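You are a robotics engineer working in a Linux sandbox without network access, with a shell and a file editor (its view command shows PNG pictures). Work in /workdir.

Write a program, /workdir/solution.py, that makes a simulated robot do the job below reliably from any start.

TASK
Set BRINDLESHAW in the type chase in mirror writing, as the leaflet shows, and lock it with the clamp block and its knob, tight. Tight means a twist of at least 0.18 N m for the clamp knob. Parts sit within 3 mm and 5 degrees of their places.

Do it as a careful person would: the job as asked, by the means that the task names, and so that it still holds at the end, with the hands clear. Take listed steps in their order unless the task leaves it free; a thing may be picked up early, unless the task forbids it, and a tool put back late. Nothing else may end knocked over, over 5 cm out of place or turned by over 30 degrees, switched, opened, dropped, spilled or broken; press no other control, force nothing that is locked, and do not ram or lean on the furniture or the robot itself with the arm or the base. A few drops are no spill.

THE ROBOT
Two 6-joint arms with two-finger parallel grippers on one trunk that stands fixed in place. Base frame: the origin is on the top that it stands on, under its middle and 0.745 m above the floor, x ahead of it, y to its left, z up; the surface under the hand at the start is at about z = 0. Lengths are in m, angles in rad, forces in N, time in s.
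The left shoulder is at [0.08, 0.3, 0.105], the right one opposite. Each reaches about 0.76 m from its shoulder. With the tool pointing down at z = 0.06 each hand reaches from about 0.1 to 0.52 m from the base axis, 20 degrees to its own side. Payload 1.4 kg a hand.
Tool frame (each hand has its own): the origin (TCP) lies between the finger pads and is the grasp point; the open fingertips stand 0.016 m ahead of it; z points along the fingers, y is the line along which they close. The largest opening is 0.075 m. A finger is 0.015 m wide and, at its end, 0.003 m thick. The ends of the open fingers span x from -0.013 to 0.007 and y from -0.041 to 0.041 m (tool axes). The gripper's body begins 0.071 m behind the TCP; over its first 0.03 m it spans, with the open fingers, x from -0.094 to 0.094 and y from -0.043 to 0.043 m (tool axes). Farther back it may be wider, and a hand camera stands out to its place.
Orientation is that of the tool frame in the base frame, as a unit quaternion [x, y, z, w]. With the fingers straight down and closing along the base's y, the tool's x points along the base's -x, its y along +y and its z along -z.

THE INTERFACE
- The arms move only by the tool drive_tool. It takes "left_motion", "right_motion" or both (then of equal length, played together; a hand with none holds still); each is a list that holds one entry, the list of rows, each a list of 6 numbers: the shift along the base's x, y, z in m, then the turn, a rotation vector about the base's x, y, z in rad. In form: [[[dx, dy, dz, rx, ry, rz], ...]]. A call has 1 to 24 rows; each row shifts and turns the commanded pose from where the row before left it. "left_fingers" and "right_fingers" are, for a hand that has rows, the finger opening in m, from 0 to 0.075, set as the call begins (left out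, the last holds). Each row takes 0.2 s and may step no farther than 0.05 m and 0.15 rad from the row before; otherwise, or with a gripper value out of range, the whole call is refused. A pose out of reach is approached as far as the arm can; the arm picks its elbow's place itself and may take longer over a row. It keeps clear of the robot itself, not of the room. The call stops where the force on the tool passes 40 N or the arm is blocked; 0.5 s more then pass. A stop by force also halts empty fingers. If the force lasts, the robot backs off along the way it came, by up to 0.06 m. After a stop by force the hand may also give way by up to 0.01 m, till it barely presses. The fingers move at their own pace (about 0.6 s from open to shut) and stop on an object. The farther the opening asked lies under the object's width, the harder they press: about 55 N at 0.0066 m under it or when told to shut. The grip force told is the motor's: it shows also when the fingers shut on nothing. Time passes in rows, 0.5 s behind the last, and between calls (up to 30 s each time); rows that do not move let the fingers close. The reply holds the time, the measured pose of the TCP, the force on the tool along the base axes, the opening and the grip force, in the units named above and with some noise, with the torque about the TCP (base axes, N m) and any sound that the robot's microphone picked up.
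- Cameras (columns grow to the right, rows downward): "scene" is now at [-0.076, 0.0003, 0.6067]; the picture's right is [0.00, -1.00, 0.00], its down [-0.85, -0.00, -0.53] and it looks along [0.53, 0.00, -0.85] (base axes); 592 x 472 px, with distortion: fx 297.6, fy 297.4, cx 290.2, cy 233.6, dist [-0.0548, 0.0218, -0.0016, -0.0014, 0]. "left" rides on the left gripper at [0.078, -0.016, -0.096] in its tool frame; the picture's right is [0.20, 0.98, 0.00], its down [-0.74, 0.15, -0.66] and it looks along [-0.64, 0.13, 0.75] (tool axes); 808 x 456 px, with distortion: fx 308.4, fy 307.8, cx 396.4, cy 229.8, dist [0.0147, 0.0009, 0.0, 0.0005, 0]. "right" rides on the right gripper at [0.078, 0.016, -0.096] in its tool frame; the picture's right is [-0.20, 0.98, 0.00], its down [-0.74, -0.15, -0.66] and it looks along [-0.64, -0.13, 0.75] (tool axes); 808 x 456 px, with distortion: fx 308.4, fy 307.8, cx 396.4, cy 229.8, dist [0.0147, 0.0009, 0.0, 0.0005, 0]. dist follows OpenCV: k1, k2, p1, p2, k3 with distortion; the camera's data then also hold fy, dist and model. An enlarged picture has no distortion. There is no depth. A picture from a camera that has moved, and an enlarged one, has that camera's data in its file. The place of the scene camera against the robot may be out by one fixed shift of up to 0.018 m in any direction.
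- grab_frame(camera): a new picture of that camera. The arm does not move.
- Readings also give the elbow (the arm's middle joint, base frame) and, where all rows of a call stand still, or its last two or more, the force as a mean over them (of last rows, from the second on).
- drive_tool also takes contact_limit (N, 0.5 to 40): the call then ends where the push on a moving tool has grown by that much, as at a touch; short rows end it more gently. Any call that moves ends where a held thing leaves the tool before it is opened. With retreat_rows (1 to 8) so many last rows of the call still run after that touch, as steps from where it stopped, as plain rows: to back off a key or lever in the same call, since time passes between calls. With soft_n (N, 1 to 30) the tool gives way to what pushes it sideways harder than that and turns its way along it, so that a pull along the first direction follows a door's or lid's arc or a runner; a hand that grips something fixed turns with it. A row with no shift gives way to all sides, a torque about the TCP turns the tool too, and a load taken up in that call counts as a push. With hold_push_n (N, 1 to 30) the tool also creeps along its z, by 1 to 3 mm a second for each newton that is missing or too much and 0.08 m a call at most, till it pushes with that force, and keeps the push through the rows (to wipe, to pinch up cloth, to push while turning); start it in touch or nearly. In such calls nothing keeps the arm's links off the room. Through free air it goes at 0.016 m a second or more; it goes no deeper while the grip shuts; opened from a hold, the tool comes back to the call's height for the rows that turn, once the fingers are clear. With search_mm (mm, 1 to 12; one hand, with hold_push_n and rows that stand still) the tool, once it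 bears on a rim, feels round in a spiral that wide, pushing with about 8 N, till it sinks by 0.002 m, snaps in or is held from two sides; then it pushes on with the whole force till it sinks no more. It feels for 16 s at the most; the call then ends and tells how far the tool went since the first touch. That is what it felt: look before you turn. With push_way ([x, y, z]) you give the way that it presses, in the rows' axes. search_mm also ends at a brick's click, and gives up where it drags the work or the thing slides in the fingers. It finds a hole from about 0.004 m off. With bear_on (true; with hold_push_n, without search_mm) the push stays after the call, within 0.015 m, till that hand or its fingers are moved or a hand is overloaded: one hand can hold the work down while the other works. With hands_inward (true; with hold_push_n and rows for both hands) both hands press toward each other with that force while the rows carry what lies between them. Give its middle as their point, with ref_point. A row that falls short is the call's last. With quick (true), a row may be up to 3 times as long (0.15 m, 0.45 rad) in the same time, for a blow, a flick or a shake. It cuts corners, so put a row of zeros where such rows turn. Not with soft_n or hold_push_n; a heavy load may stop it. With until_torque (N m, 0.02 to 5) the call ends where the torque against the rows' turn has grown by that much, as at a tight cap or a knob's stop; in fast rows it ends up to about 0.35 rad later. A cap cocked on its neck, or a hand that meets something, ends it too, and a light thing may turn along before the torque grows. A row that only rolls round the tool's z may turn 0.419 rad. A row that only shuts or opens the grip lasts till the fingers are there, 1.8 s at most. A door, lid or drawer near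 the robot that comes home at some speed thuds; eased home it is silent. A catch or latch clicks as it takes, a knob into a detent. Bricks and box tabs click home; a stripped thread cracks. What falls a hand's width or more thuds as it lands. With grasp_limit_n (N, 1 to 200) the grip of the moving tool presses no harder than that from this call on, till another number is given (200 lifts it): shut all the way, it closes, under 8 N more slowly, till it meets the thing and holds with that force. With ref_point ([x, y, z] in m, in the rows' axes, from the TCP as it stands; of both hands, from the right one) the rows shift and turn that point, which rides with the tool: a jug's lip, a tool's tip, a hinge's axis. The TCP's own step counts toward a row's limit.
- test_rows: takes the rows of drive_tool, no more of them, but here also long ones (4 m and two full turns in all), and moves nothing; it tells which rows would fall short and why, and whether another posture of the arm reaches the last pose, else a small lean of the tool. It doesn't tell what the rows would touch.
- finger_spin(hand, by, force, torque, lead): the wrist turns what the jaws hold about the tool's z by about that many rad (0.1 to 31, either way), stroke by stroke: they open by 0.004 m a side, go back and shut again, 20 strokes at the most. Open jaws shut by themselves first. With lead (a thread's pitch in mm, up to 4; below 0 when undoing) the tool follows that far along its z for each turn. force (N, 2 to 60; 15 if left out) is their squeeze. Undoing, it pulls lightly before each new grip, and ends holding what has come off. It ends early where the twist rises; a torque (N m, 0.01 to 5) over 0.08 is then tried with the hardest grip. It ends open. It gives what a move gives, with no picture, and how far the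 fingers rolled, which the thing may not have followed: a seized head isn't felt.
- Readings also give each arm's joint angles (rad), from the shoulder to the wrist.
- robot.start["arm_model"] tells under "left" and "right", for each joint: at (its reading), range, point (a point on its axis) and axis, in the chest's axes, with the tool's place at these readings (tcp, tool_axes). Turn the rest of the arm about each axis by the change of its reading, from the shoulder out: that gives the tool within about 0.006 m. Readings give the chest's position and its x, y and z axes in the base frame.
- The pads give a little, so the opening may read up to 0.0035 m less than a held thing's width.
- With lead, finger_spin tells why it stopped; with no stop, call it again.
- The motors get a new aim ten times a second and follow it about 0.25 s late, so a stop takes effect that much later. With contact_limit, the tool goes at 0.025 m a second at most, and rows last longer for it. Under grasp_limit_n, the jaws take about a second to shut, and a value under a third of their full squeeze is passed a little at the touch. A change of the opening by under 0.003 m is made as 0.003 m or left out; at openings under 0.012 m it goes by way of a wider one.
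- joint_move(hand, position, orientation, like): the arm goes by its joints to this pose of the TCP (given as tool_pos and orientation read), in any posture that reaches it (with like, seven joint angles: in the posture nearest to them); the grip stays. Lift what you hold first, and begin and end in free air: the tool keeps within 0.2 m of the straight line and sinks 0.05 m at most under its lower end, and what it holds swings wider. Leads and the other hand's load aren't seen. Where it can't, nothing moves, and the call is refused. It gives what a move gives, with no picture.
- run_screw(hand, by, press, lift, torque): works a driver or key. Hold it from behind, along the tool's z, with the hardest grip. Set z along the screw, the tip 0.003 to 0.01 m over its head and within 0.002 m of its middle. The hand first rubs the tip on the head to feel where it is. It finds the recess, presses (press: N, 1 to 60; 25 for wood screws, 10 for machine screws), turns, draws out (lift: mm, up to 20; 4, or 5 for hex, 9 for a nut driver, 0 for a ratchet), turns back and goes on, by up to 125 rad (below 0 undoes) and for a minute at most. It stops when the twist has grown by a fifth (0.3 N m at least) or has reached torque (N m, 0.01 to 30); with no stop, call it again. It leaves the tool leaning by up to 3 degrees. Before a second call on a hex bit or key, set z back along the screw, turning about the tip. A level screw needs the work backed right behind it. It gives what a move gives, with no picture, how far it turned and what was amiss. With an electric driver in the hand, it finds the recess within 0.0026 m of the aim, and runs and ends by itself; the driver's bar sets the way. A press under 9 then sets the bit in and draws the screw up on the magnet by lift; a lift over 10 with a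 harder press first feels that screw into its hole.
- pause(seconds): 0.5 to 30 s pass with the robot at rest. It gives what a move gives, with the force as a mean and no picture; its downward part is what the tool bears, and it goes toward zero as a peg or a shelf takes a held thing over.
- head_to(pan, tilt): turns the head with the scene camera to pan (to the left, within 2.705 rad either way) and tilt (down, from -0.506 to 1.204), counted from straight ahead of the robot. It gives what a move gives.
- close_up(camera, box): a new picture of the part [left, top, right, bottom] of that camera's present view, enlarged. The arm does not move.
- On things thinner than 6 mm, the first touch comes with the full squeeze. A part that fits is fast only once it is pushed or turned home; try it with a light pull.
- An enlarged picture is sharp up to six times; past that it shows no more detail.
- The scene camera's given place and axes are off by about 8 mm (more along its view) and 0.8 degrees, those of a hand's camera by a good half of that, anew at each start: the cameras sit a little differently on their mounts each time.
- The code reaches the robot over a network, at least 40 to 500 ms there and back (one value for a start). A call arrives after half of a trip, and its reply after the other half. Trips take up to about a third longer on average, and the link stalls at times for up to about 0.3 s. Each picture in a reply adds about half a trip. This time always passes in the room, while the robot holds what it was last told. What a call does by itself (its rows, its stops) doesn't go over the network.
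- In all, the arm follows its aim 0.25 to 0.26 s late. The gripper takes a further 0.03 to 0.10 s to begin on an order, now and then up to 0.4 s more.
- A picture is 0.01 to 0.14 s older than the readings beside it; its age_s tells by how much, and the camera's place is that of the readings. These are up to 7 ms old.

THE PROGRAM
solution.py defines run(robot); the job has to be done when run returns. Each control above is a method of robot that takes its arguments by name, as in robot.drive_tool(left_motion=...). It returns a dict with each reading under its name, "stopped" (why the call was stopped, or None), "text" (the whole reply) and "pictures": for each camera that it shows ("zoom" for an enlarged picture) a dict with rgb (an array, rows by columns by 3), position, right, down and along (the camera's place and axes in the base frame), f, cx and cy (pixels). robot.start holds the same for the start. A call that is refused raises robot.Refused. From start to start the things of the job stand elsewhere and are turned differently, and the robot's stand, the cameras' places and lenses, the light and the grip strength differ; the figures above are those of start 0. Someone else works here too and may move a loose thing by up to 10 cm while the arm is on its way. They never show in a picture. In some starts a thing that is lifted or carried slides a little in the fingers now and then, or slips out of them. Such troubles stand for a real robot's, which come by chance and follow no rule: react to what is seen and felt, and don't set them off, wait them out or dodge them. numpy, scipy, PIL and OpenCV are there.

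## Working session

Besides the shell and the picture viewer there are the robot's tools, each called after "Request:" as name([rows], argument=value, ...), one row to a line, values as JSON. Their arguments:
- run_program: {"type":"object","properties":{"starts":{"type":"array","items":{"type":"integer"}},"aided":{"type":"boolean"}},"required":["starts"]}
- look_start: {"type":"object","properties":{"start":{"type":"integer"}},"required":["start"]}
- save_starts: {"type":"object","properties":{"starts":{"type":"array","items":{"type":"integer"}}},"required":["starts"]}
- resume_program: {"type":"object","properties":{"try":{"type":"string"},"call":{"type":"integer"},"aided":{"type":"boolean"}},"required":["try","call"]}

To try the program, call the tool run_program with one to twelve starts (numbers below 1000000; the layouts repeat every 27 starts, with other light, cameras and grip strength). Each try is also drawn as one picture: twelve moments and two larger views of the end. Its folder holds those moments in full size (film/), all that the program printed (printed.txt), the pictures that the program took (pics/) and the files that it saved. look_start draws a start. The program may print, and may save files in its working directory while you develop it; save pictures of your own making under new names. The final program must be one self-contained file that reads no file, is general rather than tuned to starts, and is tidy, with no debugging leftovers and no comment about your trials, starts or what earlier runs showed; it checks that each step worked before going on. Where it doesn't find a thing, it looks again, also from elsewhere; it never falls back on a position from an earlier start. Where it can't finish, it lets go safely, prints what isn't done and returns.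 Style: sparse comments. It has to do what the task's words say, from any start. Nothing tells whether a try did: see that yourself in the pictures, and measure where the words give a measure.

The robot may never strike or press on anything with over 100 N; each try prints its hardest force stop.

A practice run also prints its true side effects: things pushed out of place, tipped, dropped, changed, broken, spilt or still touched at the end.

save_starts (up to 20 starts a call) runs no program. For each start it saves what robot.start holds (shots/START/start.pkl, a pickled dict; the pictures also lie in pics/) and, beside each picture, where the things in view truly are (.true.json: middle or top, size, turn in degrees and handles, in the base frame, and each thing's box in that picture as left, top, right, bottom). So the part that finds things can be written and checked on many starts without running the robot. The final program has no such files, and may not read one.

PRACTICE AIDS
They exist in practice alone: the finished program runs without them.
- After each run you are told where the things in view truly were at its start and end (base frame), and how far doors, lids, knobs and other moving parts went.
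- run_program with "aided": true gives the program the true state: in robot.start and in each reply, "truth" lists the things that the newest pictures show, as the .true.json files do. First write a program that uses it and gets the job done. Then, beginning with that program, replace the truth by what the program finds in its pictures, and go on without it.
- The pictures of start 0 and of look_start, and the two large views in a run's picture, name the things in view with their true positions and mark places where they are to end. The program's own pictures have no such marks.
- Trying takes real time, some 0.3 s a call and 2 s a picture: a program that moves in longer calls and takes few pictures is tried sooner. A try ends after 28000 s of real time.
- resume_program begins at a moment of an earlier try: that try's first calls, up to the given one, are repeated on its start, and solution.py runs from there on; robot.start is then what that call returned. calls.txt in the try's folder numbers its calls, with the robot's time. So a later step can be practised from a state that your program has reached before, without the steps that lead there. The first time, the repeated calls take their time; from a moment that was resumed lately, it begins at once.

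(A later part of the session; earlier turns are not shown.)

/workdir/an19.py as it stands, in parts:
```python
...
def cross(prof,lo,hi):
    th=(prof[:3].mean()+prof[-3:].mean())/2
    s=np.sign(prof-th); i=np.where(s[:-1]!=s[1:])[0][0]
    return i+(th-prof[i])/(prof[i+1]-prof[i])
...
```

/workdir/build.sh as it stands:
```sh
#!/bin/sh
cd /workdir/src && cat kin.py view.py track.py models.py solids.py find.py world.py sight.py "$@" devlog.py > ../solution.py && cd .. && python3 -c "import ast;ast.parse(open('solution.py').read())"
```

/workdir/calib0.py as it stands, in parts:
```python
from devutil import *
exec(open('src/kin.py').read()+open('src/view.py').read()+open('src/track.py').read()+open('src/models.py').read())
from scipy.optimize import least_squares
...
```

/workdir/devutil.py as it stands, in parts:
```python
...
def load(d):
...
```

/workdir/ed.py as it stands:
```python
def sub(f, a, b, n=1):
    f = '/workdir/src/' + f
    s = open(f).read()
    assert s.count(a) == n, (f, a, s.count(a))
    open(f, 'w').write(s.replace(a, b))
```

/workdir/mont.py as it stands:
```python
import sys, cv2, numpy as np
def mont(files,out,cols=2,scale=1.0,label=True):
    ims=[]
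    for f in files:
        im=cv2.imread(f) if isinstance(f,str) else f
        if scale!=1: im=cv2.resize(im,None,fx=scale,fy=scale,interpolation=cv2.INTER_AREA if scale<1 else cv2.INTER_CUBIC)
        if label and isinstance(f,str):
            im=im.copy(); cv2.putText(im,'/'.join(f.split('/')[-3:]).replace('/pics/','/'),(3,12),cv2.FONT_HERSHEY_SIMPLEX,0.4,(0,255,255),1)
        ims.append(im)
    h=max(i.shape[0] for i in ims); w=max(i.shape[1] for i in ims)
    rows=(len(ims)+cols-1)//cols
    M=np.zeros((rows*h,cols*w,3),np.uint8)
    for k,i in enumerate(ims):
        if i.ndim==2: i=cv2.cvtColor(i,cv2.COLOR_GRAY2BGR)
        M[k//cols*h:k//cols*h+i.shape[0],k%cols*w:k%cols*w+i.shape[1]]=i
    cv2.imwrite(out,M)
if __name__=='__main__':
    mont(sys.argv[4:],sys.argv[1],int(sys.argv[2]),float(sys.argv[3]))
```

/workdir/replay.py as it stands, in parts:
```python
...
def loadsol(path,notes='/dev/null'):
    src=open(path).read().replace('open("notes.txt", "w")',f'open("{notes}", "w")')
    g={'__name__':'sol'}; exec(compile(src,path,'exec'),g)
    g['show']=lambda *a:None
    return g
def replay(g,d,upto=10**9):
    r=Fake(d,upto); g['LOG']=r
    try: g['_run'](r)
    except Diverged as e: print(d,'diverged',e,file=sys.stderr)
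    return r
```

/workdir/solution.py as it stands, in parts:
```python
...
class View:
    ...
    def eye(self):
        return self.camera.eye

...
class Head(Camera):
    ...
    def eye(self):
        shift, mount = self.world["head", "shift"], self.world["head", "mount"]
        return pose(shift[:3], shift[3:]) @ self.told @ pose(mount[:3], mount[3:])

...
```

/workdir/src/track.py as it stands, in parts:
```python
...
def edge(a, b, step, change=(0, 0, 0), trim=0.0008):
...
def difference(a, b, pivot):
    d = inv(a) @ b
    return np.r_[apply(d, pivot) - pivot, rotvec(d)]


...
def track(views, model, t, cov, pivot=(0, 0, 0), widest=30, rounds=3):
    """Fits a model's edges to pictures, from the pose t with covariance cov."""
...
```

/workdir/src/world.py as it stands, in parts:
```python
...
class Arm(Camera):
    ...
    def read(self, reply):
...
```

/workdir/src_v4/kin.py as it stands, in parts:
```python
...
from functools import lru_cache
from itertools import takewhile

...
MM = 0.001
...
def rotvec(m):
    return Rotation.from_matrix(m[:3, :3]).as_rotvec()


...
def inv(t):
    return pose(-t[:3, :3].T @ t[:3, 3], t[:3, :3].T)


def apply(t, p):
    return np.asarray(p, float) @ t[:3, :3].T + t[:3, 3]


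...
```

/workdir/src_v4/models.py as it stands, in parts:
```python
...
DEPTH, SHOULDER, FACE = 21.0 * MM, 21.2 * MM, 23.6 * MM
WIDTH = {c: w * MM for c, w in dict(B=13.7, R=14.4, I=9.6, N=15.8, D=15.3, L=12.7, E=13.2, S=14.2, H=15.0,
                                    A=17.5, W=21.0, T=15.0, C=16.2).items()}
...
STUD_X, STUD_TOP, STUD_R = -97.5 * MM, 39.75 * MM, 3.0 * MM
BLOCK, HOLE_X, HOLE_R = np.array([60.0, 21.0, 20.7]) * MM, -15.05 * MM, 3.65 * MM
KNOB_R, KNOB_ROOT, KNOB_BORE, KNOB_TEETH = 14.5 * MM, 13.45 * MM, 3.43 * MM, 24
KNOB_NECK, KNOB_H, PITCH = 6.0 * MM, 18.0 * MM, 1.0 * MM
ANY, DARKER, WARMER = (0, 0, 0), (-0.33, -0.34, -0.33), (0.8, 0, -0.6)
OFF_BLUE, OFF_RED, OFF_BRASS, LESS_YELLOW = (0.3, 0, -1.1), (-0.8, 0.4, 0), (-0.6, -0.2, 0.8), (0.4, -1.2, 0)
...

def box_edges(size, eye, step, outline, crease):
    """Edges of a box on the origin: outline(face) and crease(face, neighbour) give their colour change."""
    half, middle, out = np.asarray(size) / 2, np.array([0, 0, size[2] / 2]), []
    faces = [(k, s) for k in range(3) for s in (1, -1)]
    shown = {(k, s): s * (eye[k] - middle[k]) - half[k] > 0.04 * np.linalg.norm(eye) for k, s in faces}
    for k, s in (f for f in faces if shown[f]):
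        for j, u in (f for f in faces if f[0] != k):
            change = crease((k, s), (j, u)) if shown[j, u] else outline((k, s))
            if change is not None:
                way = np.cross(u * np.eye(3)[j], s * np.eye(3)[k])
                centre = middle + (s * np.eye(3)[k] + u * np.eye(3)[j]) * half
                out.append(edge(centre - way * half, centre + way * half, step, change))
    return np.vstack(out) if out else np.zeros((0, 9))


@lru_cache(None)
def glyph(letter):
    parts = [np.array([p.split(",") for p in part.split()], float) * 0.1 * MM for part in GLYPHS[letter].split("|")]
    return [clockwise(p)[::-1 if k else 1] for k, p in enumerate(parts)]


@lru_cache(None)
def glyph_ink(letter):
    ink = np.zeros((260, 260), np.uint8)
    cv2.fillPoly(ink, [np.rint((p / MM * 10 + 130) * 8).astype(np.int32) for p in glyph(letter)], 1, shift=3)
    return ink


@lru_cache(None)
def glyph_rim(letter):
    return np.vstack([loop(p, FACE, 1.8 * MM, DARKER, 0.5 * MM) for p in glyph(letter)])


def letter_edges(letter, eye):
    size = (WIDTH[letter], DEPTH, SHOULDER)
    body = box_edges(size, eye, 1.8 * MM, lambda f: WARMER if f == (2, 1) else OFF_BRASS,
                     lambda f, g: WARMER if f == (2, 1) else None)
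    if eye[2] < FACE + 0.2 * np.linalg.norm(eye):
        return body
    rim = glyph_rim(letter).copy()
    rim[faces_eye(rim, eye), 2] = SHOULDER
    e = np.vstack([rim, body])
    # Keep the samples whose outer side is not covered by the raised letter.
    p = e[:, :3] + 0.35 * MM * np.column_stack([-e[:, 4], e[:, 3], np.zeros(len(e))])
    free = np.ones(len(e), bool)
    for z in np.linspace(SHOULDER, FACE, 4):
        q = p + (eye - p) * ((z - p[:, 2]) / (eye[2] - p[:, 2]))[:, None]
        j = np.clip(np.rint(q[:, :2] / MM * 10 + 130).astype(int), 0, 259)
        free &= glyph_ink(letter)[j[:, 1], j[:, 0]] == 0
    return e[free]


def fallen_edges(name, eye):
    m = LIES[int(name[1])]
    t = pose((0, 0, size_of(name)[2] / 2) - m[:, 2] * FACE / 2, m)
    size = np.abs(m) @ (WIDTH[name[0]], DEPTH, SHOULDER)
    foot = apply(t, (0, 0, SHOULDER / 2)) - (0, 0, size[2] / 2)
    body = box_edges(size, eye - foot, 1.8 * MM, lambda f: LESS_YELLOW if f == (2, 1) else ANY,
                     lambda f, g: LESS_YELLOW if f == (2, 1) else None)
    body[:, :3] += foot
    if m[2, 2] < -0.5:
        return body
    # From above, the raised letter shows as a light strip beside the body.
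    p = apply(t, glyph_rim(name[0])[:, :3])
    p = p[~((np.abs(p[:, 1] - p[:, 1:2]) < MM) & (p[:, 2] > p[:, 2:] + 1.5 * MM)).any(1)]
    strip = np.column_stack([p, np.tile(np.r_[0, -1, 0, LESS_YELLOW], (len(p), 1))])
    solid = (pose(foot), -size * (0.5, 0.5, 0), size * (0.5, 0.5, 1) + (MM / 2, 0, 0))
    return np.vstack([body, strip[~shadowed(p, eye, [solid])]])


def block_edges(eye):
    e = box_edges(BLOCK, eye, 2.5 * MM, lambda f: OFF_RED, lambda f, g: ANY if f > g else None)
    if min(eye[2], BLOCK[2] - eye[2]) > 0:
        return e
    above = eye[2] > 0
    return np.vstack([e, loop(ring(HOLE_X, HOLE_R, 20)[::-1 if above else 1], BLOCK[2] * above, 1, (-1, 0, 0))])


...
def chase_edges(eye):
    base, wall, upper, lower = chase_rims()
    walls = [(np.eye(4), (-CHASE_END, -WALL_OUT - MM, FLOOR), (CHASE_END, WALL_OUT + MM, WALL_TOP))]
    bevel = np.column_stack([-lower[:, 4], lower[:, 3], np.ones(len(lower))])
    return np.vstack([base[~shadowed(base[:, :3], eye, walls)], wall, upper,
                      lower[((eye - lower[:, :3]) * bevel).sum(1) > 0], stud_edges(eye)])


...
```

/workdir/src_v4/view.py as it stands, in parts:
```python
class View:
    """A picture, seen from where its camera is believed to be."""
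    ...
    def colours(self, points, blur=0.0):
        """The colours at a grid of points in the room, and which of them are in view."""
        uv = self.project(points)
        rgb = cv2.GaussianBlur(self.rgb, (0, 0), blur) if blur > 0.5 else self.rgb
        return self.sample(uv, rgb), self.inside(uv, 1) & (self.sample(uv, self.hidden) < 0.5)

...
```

View /workdir/v/a.png

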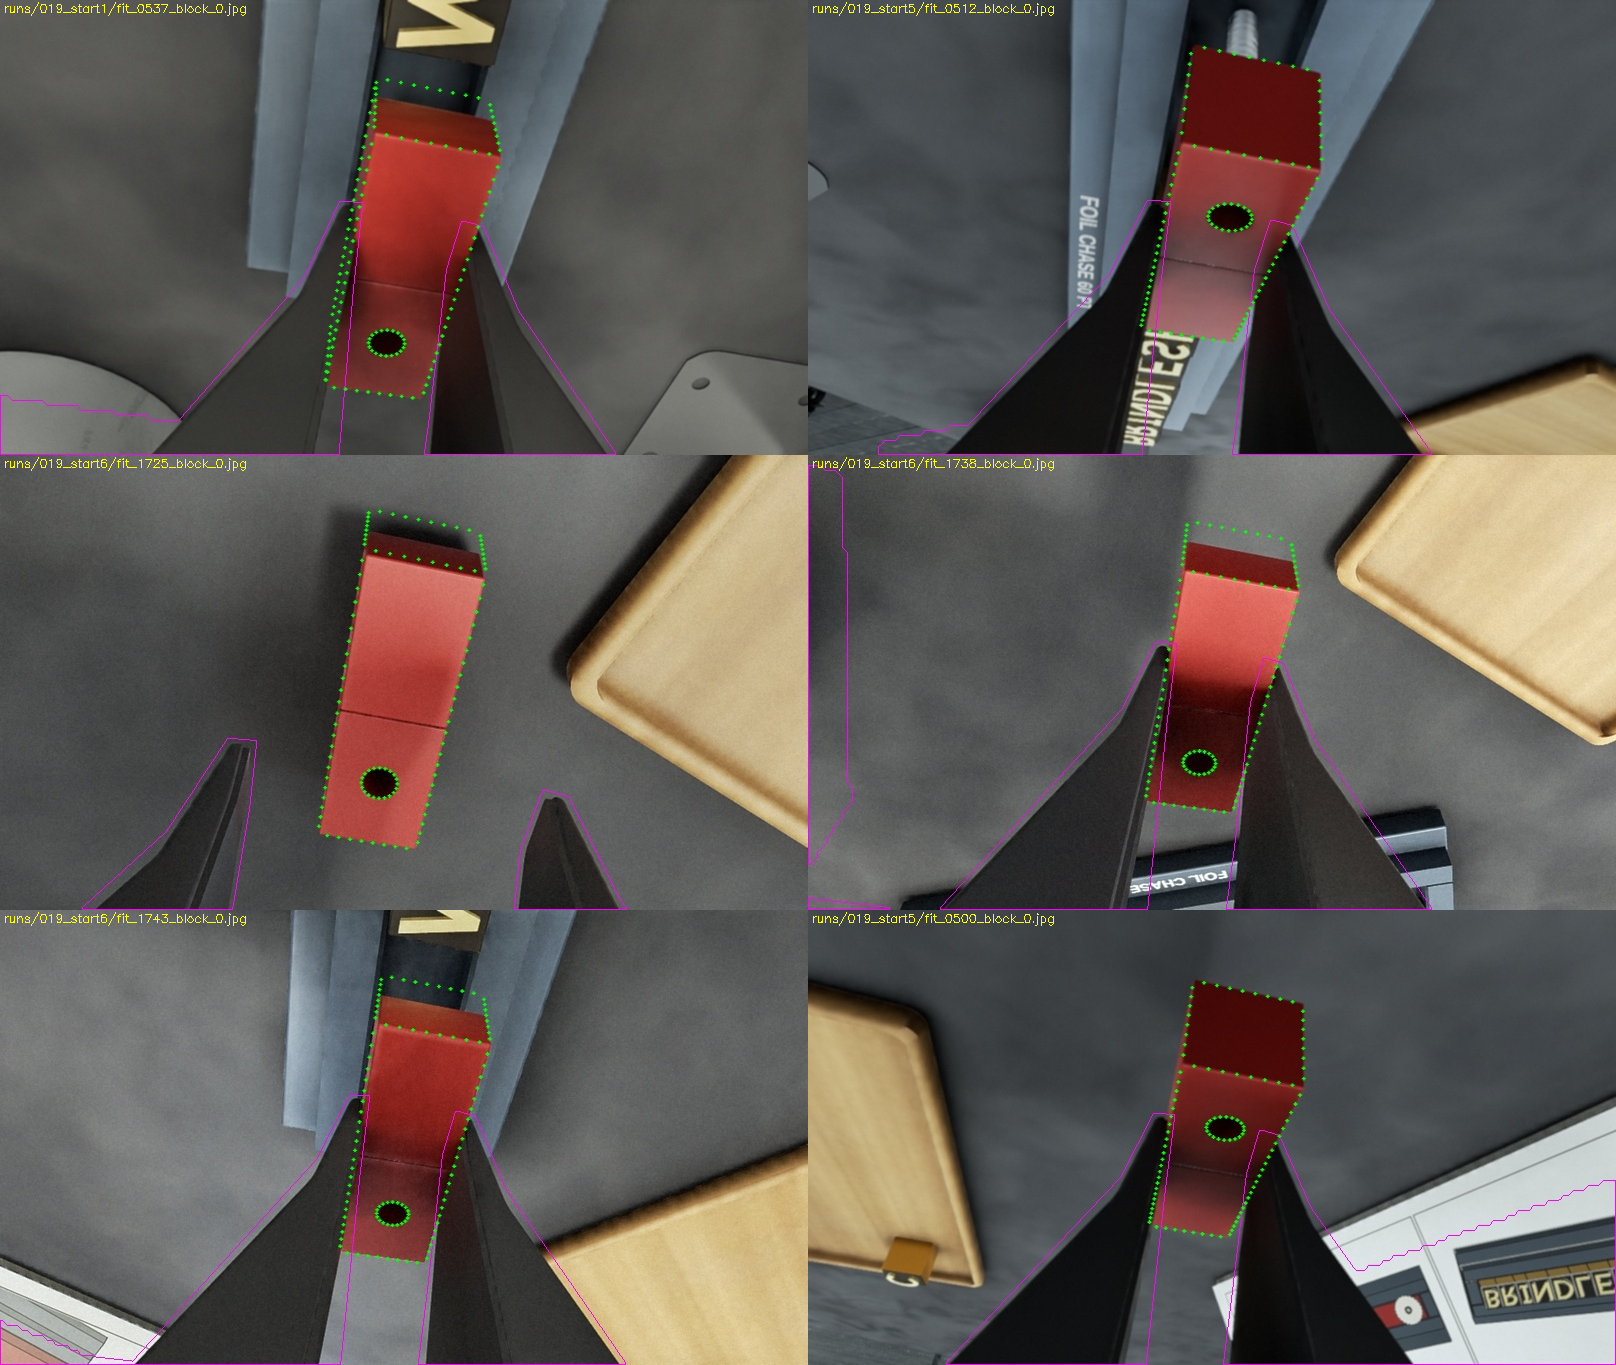

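```bash
cd /workdir && python3 - <<'E'
import glob,cv2,numpy as np
fs=sorted(glob.glob('runs/019_start*/fit_00[1-9]?_block_0.jpg'))+sorted(glob.glob('runs/016_start*/fit_00[1-9]?_block_0.jpg'))
out=[]
for f in fs[:24]:
    im=cv2.imread(f); m=(im[...,1]>200)&(im[...,2]<80)&(im[...,0]<80)
    if m.sum()<20: continue
    ys,xs=np.nonzero(m); cx,cy=(xs.min()+xs.max())//2,(ys.min()+ys.max())//2; r=int(max(np.ptp(xs),np.ptp(ys))*0.6)+5
    c=cv2.getRectSubPix(im,(2*r,2*r),(float(cx),float(cy))); out.append(cv2.resize(c,(400,400),interpolation=cv2.INTER_CUBIC))
out=out[:12]
cv2.imwrite('v/a.png',np.vstack([np.hstack(out[i:i+4]) for i in range(0,len(out)//4*4,4)]))
E
```

```text
(no output)
```

View /workdir/v/a.png

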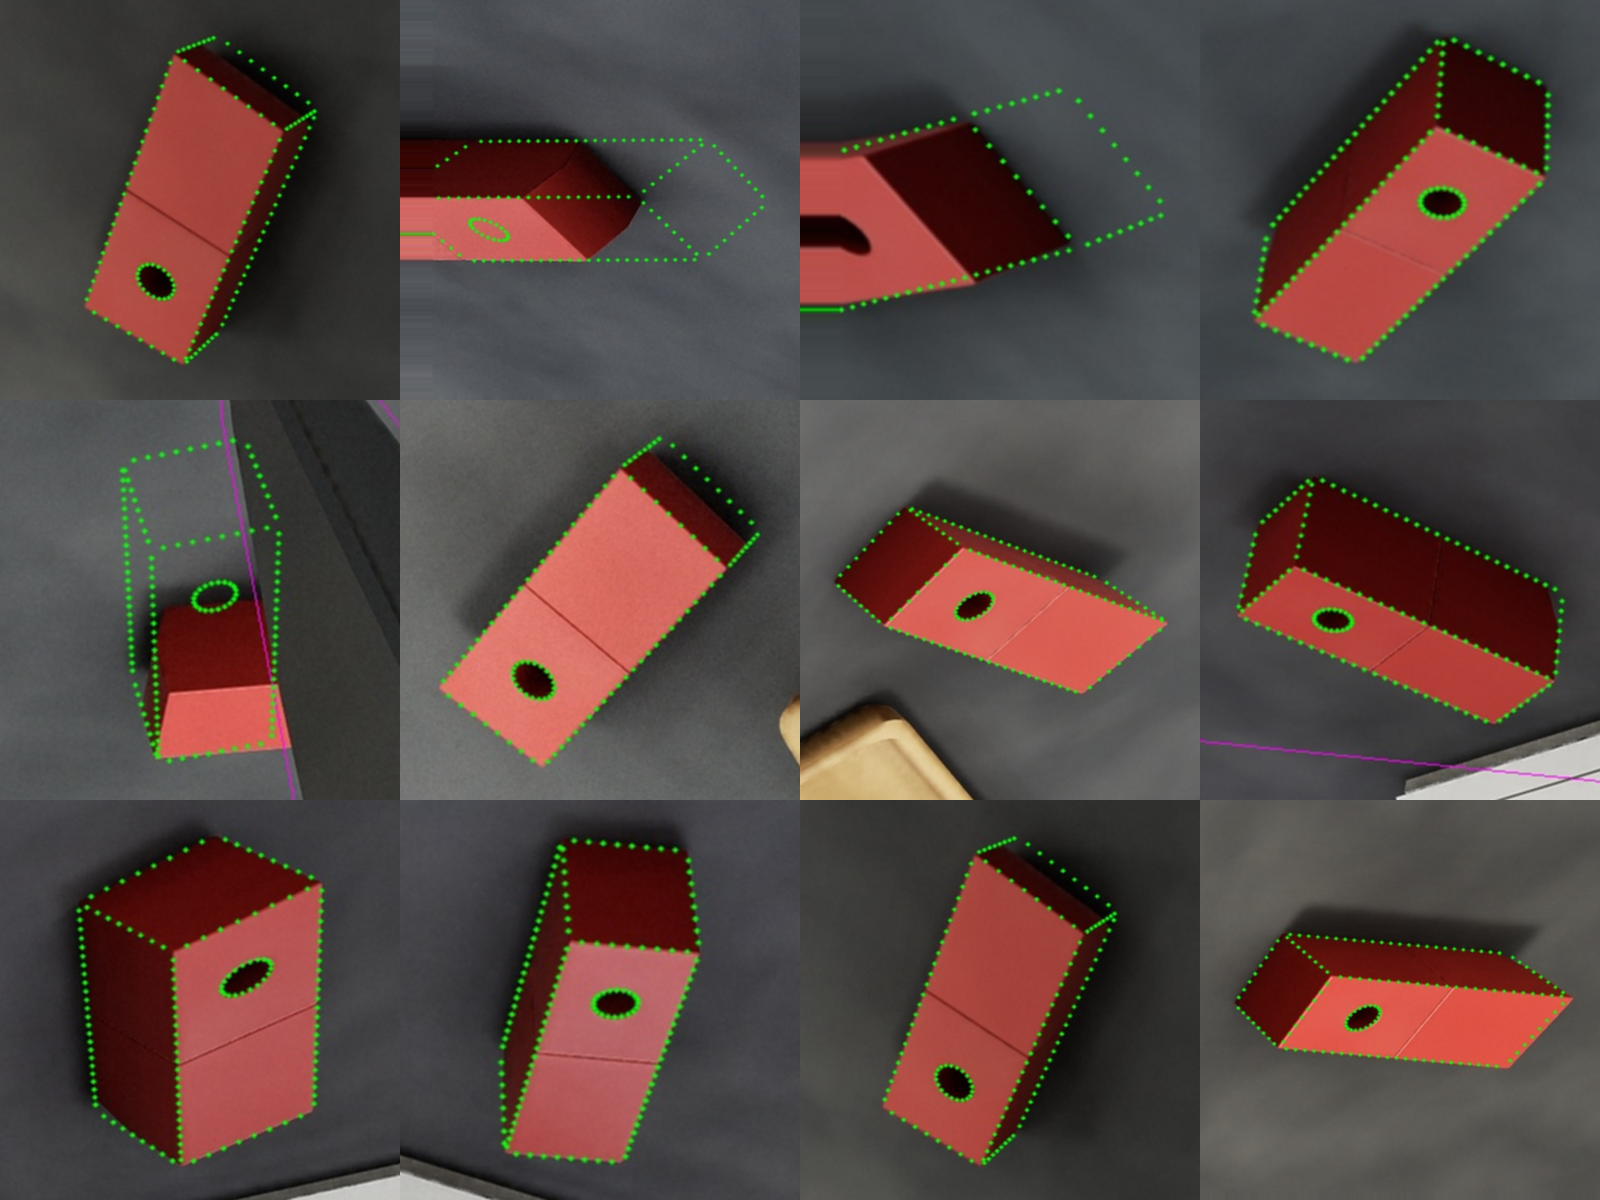

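```bash
cd /workdir && cat dev.py devutil.py; cat cap.py; python3 - <<'E'
import glob
fs=sorted(glob.glob('/workdir/runs/019_start*/fit_00[1-9]?_block_0.jpg'))+sorted(glob.glob('/workdir/runs/016_start*/fit_00[1-9]?_block_0.jpg'))
print(fs[:12])
E
```

```text
from devutil import *
import time
from mont import mont
for f in 'kin view track models solids find'.split():
    if os.path.exists(f'src/{f}.py'): exec(compile(open(f'src/{f}.py').read(),f'src/{f}.py','exec'))
class Cam:
    def __init__(s,pic):
        u,_,v=np.linalg.svd(np.column_stack([pic['right'],pic['down'],pic['along']])); s.eye=pose(pic['position'],u@v)
def tpose(t): return pose((*t['centre'][:2],t['foot_top_z'][0]),(0,0,math.radians(t['yaw'])))
def short(n):
    n=n.split(); return n[1].upper() if n[0]=='letter' else n[0] if n[-1]=='tray' else n[-1]
def qof(r,h): return np.delete(r[h+'_joint angles'],2)
def mkview(p,card=None,grow=0.025):
    v=View(p,Cam(p)); r=p['read']; S=grown(MAST,0.012)
    for h in SIDE:
        A=arm_solids(h,qof(r,h),r[h+'_gripper_width'])
        if h==p['cam']:
            v.hidden=finger_mask(v,v.eye@inv(nominal_lens(h)),r[h+'_gripper_width']); A=A[:5]
        S+=grown(A,grow)
    if card is not None: S+=grown(card_solids(card),0.005)
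    v.hide(S); return v
def alltruth(d):
    T={}
    for n,name,args,r in load(d):
        for t in r.get('truth') or []: T[short(t['name'])]=tpose(t)
    return T
STARTS=[27,28,29,30,31,32,33,34,35,36,38,39]

def cardof(s):
    d=f'runs/010_start{s}'; F=[]
    for p in shots(d):
        if p['kind']=='scene': F+=spot_card(mkview(p,None,0.012))
    return sorted(F,key=lambda f:-f[0])
import pickle,glob,os,re,sys,cv2,numpy as np
sys.path.insert(0,'/workdir/src')
np.set_printoptions(precision=4, suppress=True, linewidth=170)
def rundir(d):
    if isinstance(d,int): return glob.glob(f'/workdir/runs/{d:03d}_*')[0]
    return d
class Pic(dict):
    def __missing__(self,k):
        if k=='rgb': return cv2.imread(self['file'])[:,:,::-1].copy()
        raise KeyError(k)
def load(d):
    d=rundir(d); L=[]
    with open(d+'/log.pkl','rb') as f:
        while True:
            try: L.append(pickle.load(f))
            except Exception: break
    files=sorted(glob.glob(d+'/pics/*.png'),key=lambda p:int(os.path.basename(p).split('_')[0]))
    rest=[f for f in files if not os.path.basename(f).startswith('000_')]
    k=0
    for n,name,args,r in L:
        for c in list(r.get('pictures',{})):
            r['pictures'][c]=Pic(r['pictures'][c])
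            if name=='start': r['pictures'][c]['file']=f'{d}/pics/000_{c}.png'
            elif k<len(rest): r['pictures'][c]['file']=rest[k]; k+=1
    return L
def shots(d):
    """pictures with the latest readings"""
    out=[]; last=None; truth={}; note=None
    for n,name,args,r in load(d):
        if name=='note': note=args
        if 't' in r: last=r
        for t in r.get('truth') or []: truth[t['name']]=t
        for c,p in r.get('pictures',{}).items():
            p.update(n=n,cam=args.get('camera',c),kind=c,read=last,truth=dict(truth),args=args,note=note); out.append(p)
    return out
"""Replays runs and captures reader inputs and filter events."""
import sys,cv2,pickle,os
from replay import *
os.makedirs('cap',exist_ok=True)
for d in sys.argv[1:]:
    g=loadsol(d+'/solution.py'); R=[]; E=[]
    rt=g['read_type']
    def hook(view,z,middle,half):
        G=g['Ground'](view,z+g['FACE'],0.001,middle,half+0.02,1.5)
        T={g['_short'](n):t for n,t in g['LOG'].truth.items()}
        R.append(dict(n=g['LOG'].n,cam=view.camera.name,rgb=np.uint8(G.rgb),seen=G.seen,low=G.low,eye=view.eye,truth={k:(t['centre'],t['yaw']) for k,t in T.items() if len(k)==1},
                      belief={k:v.copy() for k,v in view.camera.world.things().items()}))
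        return rt(view,z,middle,half)
    g['read_type']=hook
    A,H,S=g['Arm'],g['Head'],g['Sight']
    def wrap(cls,name,after):
        f=getattr(cls,name)
        def w(self,*a,**k):
            r=f(self,*a,**k); after(self,*a); return r
        setattr(cls,name,w)
    wrap(A,'read',lambda s,r:E.append(('read',s.name,s.q.copy(),getattr(s,'holds',None))))
    wrap(H,'turn',lambda s,p:E.append(('turn',)))
    wrap(g['World'],'forget',lambda s,n:E.append(('forget',n)))
    ti=S.take_in
    def take(self,view,name,fit):
        c=view.camera; T=g['true_pose'](name)
        E.append(('see',c.name,name,g['inv'](c.eye)@fit.pose,fit.info,fit.pull,c.told if c.name=='scene' else c.lens,fit.support,g['LOG'].n,T))
        ti(self,view,name,fit)
    S.take_in=take
    try: replay(g,d)
    except Exception as e: print(d,repr(e))
    pickle.dump((R,E),open('cap/'+os.path.basename(d)+'.pkl','wb'))
    print(d,len(R),len(E),flush=True)
['/workdir/runs/019_start1/fit_0037_block_0.jpg', '/workdir/runs/019_start2/fit_0030_block_0.jpg', '/workdir/runs/019_start5/fit_0032_block_0.jpg', '/workdir/runs/019_start5/fit_0037_block_0.jpg', '/workdir/runs/019_start5/fit_0055_block_0.jpg', '/workdir/runs/019_start6/fit_0034_block_0.jpg', '/workdir/runs/019_start6/fit_0050_block_0.jpg', '/workdir/runs/016_start0/fit_0030_block_0.jpg', '/workdir/runs/016_start0/fit_0040_block_0.jpg', '/workdir/runs/016_start0/fit_0046_block_0.jpg', '/workdir/runs/016_start1/fit_0037_block_0.jpg', '/workdir/runs/016_start1/fit_0054_block_0.jpg']
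```

```bash
cd /workdir && cat > an39.py <<'E'
"""captures block fits (views, pose) from replays"""
import sys,pickle
from replay import *
out=[]
for d in sys.argv[1:]:
    g=loadsol(d+'/solution.py'); S=g['Sight']; f=S.fit
    def fit(self,views,name,t,cov,*a,**k):
        r=f(self,views,name,t,cov,*a,**k)
        held=views[0].camera.name!='scene' and views[0].camera.holds
        if (name=='block' and r.support>0.65 and views[0].camera.name!='scene') or (name=='chase' and held=='block'):
            vs=[dict(rgb=np.uint8(v.rgb),f=v.f,c=v.c,dist=v.dist,hidden=v.hidden>0.5,eye=v.eye.copy()) for v in views[:1+(name=='chase')]]
            out.append(dict(run=d,n=g['LOG'].n,name=name,views=vs,pose=r.pose,held=held,true={k:g['true_pose'](k) for k in('block','chase')},cov=cov))
        return r
    S.fit=fit
    try: replay(g,d,1790)
    except Exception as e: print(d,repr(e))
    print(d,len(out),flush=True)
pickle.dump(out,open('cap/../blocks.pkl','wb'))
E
OMP_NUM_THREADS=1 timeout 570 python3 an39.py runs/019_start1 runs/019_start5 runs/019_start6 runs/016_start0
```

```text
BRINDLESHAW is set and the knob is tight.
runs/019_start1 11
BRINDLESHAW is set and the knob is tight.
runs/019_start5 26
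runs/019_start6 53
runs/016_start0 76runs/019_start6 diverged end
```

```bash
cd /workdir && cat > an40.py <<'E'
exec(open('dev.py').read())
B=pickle.load(open('blocks.pkl','rb'))
class C: pass
def mk(v):
    c=C(); c.eye=v['eye']; w=View(dict(rgb=v['rgb'],f=v['f'][0],fy=v['f'][1],cx=v['c'][0],cy=v['c'][1],dist=v['dist']),c); w.hidden=np.float32(v['hidden']); return w
if __name__=='__main__':
    out=[]
    for b in B:
        if b['name']!='block': continue
        e=apply(inv(b['pose']),b['views'][0]['eye'][:3,3])
        if abs(e[1])>0.05:
            v=mk(b['views'][0]); s=np.sign(e[1])
            x,z=np.meshgrid(np.arange(-35,35,0.1),np.arange(25,-5,-0.1))
            rgb,_=v.colours(apply(b['pose'],np.stack([x,np.full_like(x,s*10.5),z],-1)*MM))
            im=np.uint8(np.clip((rgb[...,::-1]/255)**0.5*255,0,255)).copy()
            for X in (-30,25,30): im[::6,int((X+35)*10)]=(0,255,0)
            for Z in (0,5,20.7): im[int((25-Z)*10),::6]=(0,255,0)
            out.append(im); print(b['run'],b['n'],e*1e3)
    out=out[:6]; out+=[0*out[0]]*(len(out)%2)
    cv2.imwrite('v/a.png',np.vstack([np.hstack(out[i:i+2]) for i in range(0,len(out),2)]))
E
python3 an40.py
```

```text
runs/019_start1 37 [124.58   -56.4282 251.6919]
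runs/019_start5 37 [-229.1165 -121.4218  239.1486]
runs/019_start6 50 [-258.7287   52.3718  239.6935]
runs/016_start0 30 [-167.4326  310.2406  245.6609]
runs/016_start0 40 [-303.4329 -168.5829  253.1383]
runs/016_start0 46 [-321.0724  -79.0867  250.3293]
```

View /workdir/v/a.png

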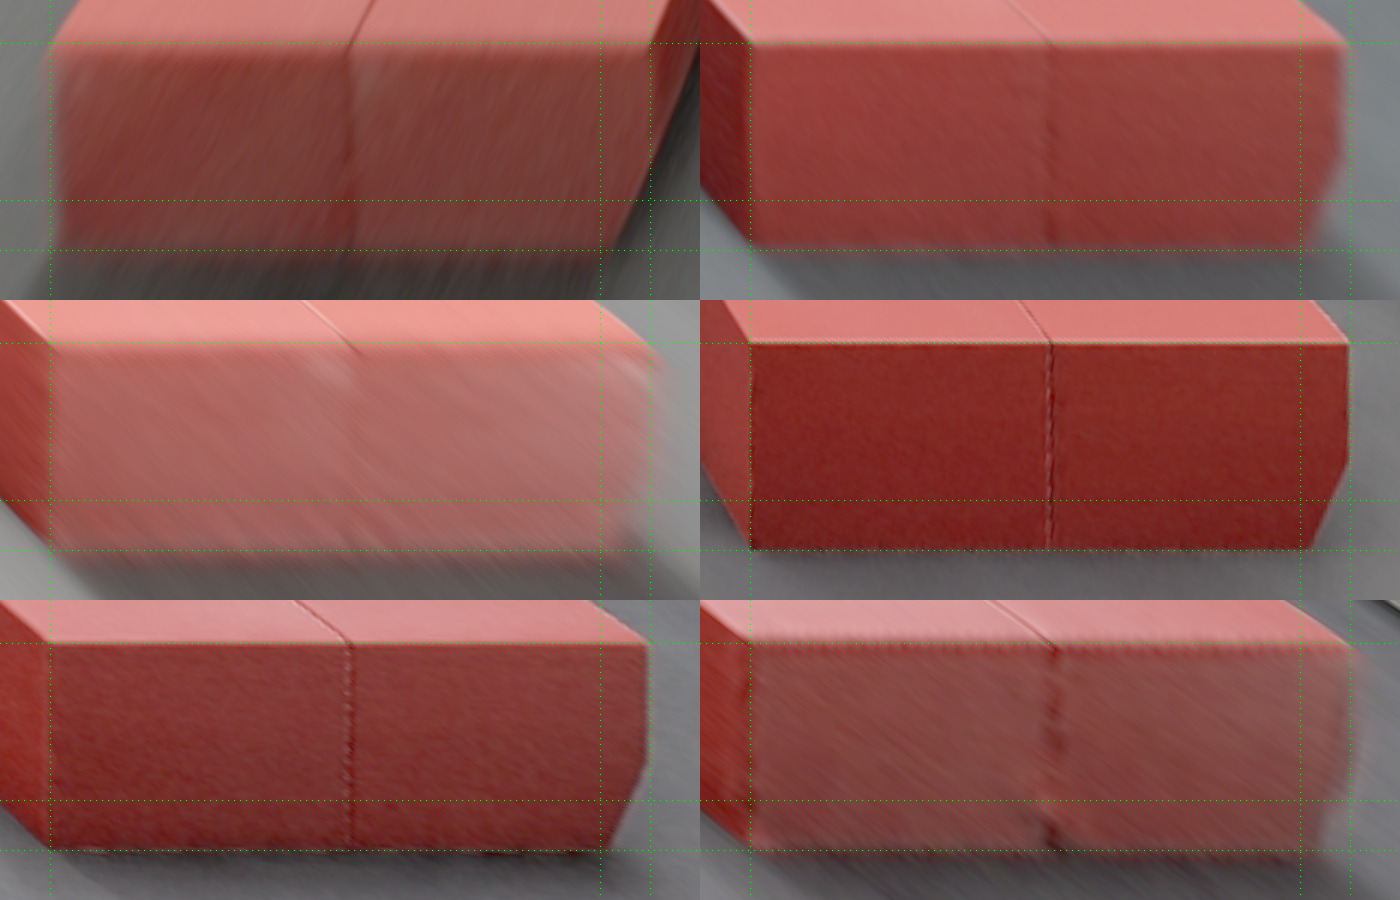

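```bash
cd /workdir && python3 - <<'E'
from ed import sub
s=open('src/models.py').read()
i=s.index('def box_edges('); j=s.index('@lru_cache(None)\ndef glyph(letter)')
s=s[:i]+'''@lru_cache(None)
def prism(profile, depth, step):
    """A convex profile in x and z, drawn out along y: for each face and neighbour, their normals and the edge between."""
    corners = np.array([(x, y, z) for x, z in profile for y in (-depth / 2, depth / 2)])
    sides = np.diff(corners[::2], axis=0, append=corners[:1])
    normals = np.vstack([(0, 1, 0), (0, -1, 0), np.cross(sides, (0, 1, 0)) / np.linalg.norm(sides, axis=1)[:, None]])
    faces = [(n, np.isclose(corners @ n, (corners @ n).max())) for n in normals]
    return [(n, m, edge(*sorted(corners[a & b], key=np.cross(m, n).dot), step))
            for (n, a), (m, b) in permutations(faces, 2) if (a & b).sum() == 2]


def prism_edges(profile, depth, eye, step, outline, crease):
    """The edges in view; outline(normal) and crease(normal, neighbour's) give their colour change, or None."""
    out = [np.zeros((0, 9))]
    for n, m, e in prism(profile, depth, step):
        shown, beside = np.array([n, m]) @ (eye - e[0, :3]) > 0.04 * np.linalg.norm(eye)
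        change = shown and (crease(n, m) if beside else outline(n))
        if change:
            out.append(e + np.r_[np.zeros(6), change])
    return np.vstack(out)


def box_edges(size, eye, top, side):
    x, y, z = size
    return prism_edges(((-x / 2, 0), (-x / 2, z), (x / 2, z), (x / 2, 0)), y, eye, 1.8 * MM,
                       lambda n: top if n[2] > 0.5 else side, lambda n, m: top if n[2] > 0.5 else None)


'''+s[j:]
open('src/models.py','w').write(s)
sub('models.py','''    size = (WIDTH[letter], DEPTH, SHOULDER)
    body = box_edges(size, eye, 1.8 * MM, lambda f: WARMER if f == (2, 1) else OFF_BRASS,
                     lambda f, g: WARMER if f == (2, 1) else None)
''','''    body = box_edges((WIDTH[letter], DEPTH, SHOULDER), eye, WARMER, OFF_BRASS)
''')
sub('models.py','''    body = box_edges(size, eye - foot, 1.8 * MM, lambda f: LESS_YELLOW if f == (2, 1) else ANY,
                     lambda f, g: LESS_YELLOW if f == (2, 1) else None)
''','''    body = box_edges(size, eye - foot, LESS_YELLOW, ANY)
''')
sub('models.py','''    e = box_edges(BLOCK, eye, 2.5 * MM, lambda f: OFF_RED, lambda f, g: ANY if f > g else None)
''','''    e = prism_edges(BLOCK_SIDE, BLOCK[1], eye, 2.5 * MM, lambda n: OFF_RED, lambda n, m: ANY if tuple(n) > tuple(m) else None)
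''')
sub('models.py','''KNOB_R, KNOB_ROOT,''','''BLOCK_SIDE = tuple((x * MM, z * MM) for x, z in ((-30, 0), (-30, 20.7), (30, 20.7), (30, 8.7), (26, 0)))
KNOB_R, KNOB_ROOT,''')
sub('kin.py','from itertools import takewhile','from itertools import permutations, takewhile')
E
cat > an41.py <<'E'
exec(open('an40.py').read().split("if __name__")[0])
np.set_printoptions(precision=2,floatmode='fixed')
U=np.array([1e3]*3+[57.3]*3)
# check against the old box edges
old={}; exec(compile(''.join(open(f'src_v4/{f}.py').read() for f in 'kin view track models'.split()),'o','exec'),old)
for eye in np.random.default_rng(0).normal(size=(5,3))*0.1+(0,0,0.15):
    a,b=letter_edges('R',eye),old['letter_edges']('R',eye); k=lambda e:e[np.lexsort(np.round(e,6).T)]
    print(a.shape,b.shape,np.abs(k(a)-k(b)).max() if a.shape==b.shape else '')
blk=None
for b in B:
    V=[mk(v) for v in b['views']]
    if b['name']=='block' and b['held']:
        cov=np.diag([2.4*MM,0.5*MM,2.4*MM,0.01,0.09,0.01])**2
        f=track(V,block_edges,b['pose'],cov,(0,0,0.017),60); blk=(b['n'],inv(V[0].eye)@f.pose,inv(V[0].eye)@b['pose'],f.support)
    if b['name']=='chase' and blk and b['n']-blk[0]<=1:
        def model(eye):
            return chase_edges(eye)
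        f=track(V,model,b['pose'],np.diag([0.003]*3+[0.02]*3)**2,widest=60)
        tr=inv(b['true']['chase'])@b['true']['block']
        new=inv(f.pose)@V[0].eye@blk[1]; o=inv(b['pose'])@V[0].eye@blk[2]
        print(b['run'][5:],b['n'],'old',(o-tr)[:3,3]*1e3,'new',(new-tr)[:3,3]*1e3,'pitch',round(rotvec(new)[1]*57.3,1),round(blk[3],2),'blk moved',(inv(blk[2])@blk[1])[:3,3]*1e3,'chase moved',difference(b['pose'],f.pose,np.array([STUD_X,0,0.02]))*U)
E
python3 an41.py
```

```text
(83, 9) (83, 9) 0.0
(113, 9) (113, 9) 0.0
(96, 9) (96, 9) 0.0
(108, 9) (108, 9) 0.0
(60, 9) (60, 9) 0.0
019_start1 537 old [-0.36  1.32  1.40] new [-0.36  1.52  2.02] pitch -1.3 0.86 blk moved [1.01 0.07 0.98] chase moved [ 0.80 -0.01  0.48  0.34  0.52  0.00]
019_start1 541 old [-0.37  0.52  2.17] new [-0.28  0.80  2.96] pitch -1.4 0.85 blk moved [1.13 0.08 1.11] chase moved [ 0.80 -0.01  0.47  0.41  0.54 -0.00]
019_start5 509 old [-0.04 -0.22  2.06] new [-0.19 -0.14  2.28] pitch 0.2 0.81 blk moved [-0.05 -0.03  0.05] chase moved [ 0.10 -0.00 -0.17  0.24 -0.01 -0.04]
019_start5 512 old [-0.90 -0.55  2.67] new [-1.00 -0.51  2.80] pitch 1.2 0.81 blk moved [-0.04 -0.01  0.01] chase moved [ 0.06  0.01 -0.12  0.13 -0.02 -0.03]
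019_start5 517 old [-0.22 -0.44  1.99] new [-0.40 -0.44  2.17] pitch 0.0 0.83 blk moved [-0.12 -0.05  0.07] chase moved [ 0.07  0.01 -0.11  0.13 -0.02 -0.03]
019_start6 1748 old [ 1.99 -0.12  3.74] new [ 1.81 -0.19  3.36] pitch 0.9 0.89 blk moved [-0.41 -0.06 -0.40] chase moved [-0.15  0.00 -0.06  0.00 -0.22  0.01]
019_start6 1753 old [ 2.74 -1.02  3.94] new [ 2.23 -1.05  3.33] pitch 0.6 0.88 blk moved [-0.58 -0.08 -0.56] chase moved [-0.01 -0.01  0.02  0.09 -0.13  0.01]
019_start6 1758 old [ 2.33 -0.48  3.95] new [ 1.75 -0.48  3.27] pitch 0.6 0.88 blk moved [-0.73 -0.01 -0.69] chase moved [-0.10 -0.00 -0.04  0.04 -0.14 -0.02]
019_start6 1763 old [ 2.77 -0.78  3.82] new [ 2.24 -0.72  3.13] pitch 0.9 0.88 blk moved [-0.62 -0.05 -0.60] chase moved [ 0.00 -0.03  0.04  0.20 -0.24  0.02]
019_start6 1769 old [ 2.08 -0.36  4.25] new [ 1.66 -0.24  3.56] pitch 0.6 0.89 blk moved [-0.53 -0.01 -0.51] chase moved [ 0.02 -0.02  0.09  0.29 -0.33  0.01]
019_start6 1773 old [2.91 0.59 3.94] new [2.41 0.46 3.27] pitch 0.9 0.88 blk moved [-0.68 -0.15 -0.67] chase moved [-0.12 -0.00 -0.04  0.02 -0.17 -0.01]
019_start6 1778 old [3.09 0.15 4.28] new [ 2.26 -0.03  3.42] pitch 0.6 0.88 blk moved [-0.91 -0.15 -0.88] chase moved [-0.07  0.01 -0.03 -0.08 -0.02 -0.01]
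019_start6 1781 old [2.51 0.16 3.95] new [2.13 0.02 3.47] pitch 0.5 0.89 blk moved [-0.53 -0.11 -0.52] chase moved [-0.12  0.02 -0.06 -0.05 -0.07 -0.03]
019_start6 1788 old [2.58 0.18 3.85] new [2.11 0.10 3.20] pitch 0.8 0.87 blk moved [-0.54 -0.13 -0.54] chase moved [ 0.01 -0.00  0.07  0.12 -0.20  0.01]
016_start0 864 old [ 0.12 -1.47  1.54] new [ 0.30 -1.55  1.77] pitch -0.6 0.84 blk moved [ 0.31 -0.13  0.18] chase moved [ 0.06 -0.01  0.01  0.10  0.19  0.02]
016_start0 869 old [-0.10 -0.92  1.09] new [-0.29 -0.98  1.21] pitch -0.8 0.84 blk moved [ 0.22 -0.08  0.13] chase moved [ 0.31 -0.01  0.10  0.05  0.30  0.03]
016_start0 874 old [ 0.61 -1.69  1.54] new [ 0.17 -1.53  1.49] pitch -0.7 0.91 blk moved [-0.06  0.14 -0.06] chase moved [ 0.27 -0.01  0.06  0.06  0.29  0.02]
```

```bash
cd /workdir && awk '$1>=525 && $1<=572' runs/019_start5/notes.txt | grep -v "settle"| cut -c1-150; python3 - <<'E'
exec(open('dev.py').read())
for n,name,a,r in load('runs/019_start5'):
    if n in (534,535) and name!='note': print(n,name,{k:(len(v[0]) if 'motion' in k else v) for k,v in a.items()},r['text'][:700], r['left_joint angles'])
E
awk '$1>=560 && $1<=580' runs/019_start2/notes.txt | grep -v "settle"| cut -c1-150;
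```

```text
525 follow chase 0.78 0.6 534 [ 0.9 -0.2  0.6 -0.1 -0.5  0.2]
525    truth chase [-15.1  13.6  -0.5   0.7] 
525 follow block 0.93 0.83 78 [ 0.4  0.4  0.2  0.1 -0.7  0.0]
525    truth block [-15.2  12.5   0.5   0.7] 
525 SET block [ 0.4 -0.2  0.7  0.6 -0.3 -0.0]
525 direct knob left 0.53 [ 1.6 -2.7 -0.0]
525 route left 2 54 0.013
529 follow knob 0.1 0.08 82 [ 1.1  4.2 -0.4  0.3  0.0 -0.0]
531 verify left knob 0.85 0.83 162 [-0.4  0.8 -0.4  0.2  0.2 -3.4]
531 MOVED 45 knob
531    truth knob [17.5  4.4 -0.0  1.6] 
534 follow knob 0.95 0.93 81 [-0.2  0.2  0.1  0.1  0.3 -0.3]
534    truth knob [18.0  4.5  0.0  1.3] 
535 STOPPED left hand out of reach, approached as far as the arm can [ 45.1  24.6  62.7 -69.0  46.2  68.8]
535 TROUBLE left hand out of reach, approached as far as the arm can
538 direct knob left 0.53 [1.6 2.7 0.0]
539 reset aim [-0.9 -1.3  0.1 -1.4 -1.1  0.8]
539 route left 5 43 0.019
542 follow knob 0.93 0.93 82 [-0.1 -2.9 -0.5 -0.1  0.1  0.1]
542    truth knob [16.7  3.5 -0.0  1.5] 
545 follow knob 0.95 0.96 81 [ 1.4 -0.4  0.5  0.3 -0.1 -0.0]
545    truth knob [16.9  3.0 -0.0  1.7] 
548 follow knob 0.96 0.96 81 [-0.0 -0.4 -0.1  0.1  0.1 -0.1]
548    truth knob [16.8  2.7 -0.0  1.6] 
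549 at grasp [-1.0  0.3 -0.4  0.1  0.0  0.2]
550 gripped 0.0267 36.7
552 held knob 1 0.96 64 [ 0.3 -0.0  0.1  0.2 -0.1  0.5]
552 route left 1 46 0.023
556 follow chase 0.78 0.86 244 [ 1.0  0.2  0.4 -0.1  0.3  0.2]
556    truth chase [-15.1  13.5  -0.5   0.8] 
557 held knob 1 0.69 64 [-0.2  0.1  0.0  0.1  0.5  0.0]
562 held knob 1 0.69 63 [-0.2  0.3  0.3  0.3  0.0  0.2]
562 follow chase 0.7 0.97 212 [-0.3  0.2 -0.0 -0.1  0.4 -0.1]
562    truth chase [-15.1  13.6  -0.5   0.8] 
562 IN CHASE [ 0.4 -0.3 10.1] [0.2 0.5 1.8]
567 SET knob [ 1.2  0.8  6.2  0.5 -0.2 55.1]
567 route left 0 29 0.025
570 follow knob 0.9 0.88 81 [-1.9  1.6 -1.4 -0.6  0.1  3.3]
570    truth knob [ 2.9 20.7 -1.1  1.1] 
572 follow knob 0.88 0.9 82 [ 0.8 -0.2  0.1 -0.1  0.1 -0.3]
572    truth knob [ 3.5 20.9 -1.0  0.8] 
564 verify left A 0.76 0.8 118 [ 1.2 -0.2 -1.4  0.1 -0.5 -0.6]
564    truth A [ 7.7  4.2 -0.1  1.5] 
564 direct A right 0.6 [0.0 2.8 0.0]
564 route left 0 29 0.025
566 route right 0 24 0.025
569 verify right A 0.71 0.75 106 [-0.2  0.3  0.4  0.3 -0.2 -0.7]
569    truth A [6.8 3.2 0.0 1.5] 
571 follow A 0.81 0.82 102 [ 0.2  0.1  0.0 -0.0 -0.4 -0.1]
571    truth A [ 6.4  3.2 -0.0  1.4] 
572 at grasp [-0.7  0.7  0.2 -0.2  0.0 -0.1]
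573 gripped 0.0202 49.1
574 STOPPED stopped in row 6 (right hand): the held thing left the tool; the commanded pose is now the measured one [  8.2   1.0 -14.3   5.8   6.8   6
574 TROUBLE stopped in row 6 (right hand): the held thing left the tool; the commanded pose is now the measured oneTraceback (most recent call last):
  File "<stdin>", line 3, in <module>
KeyError: 'left_joint angles'
```

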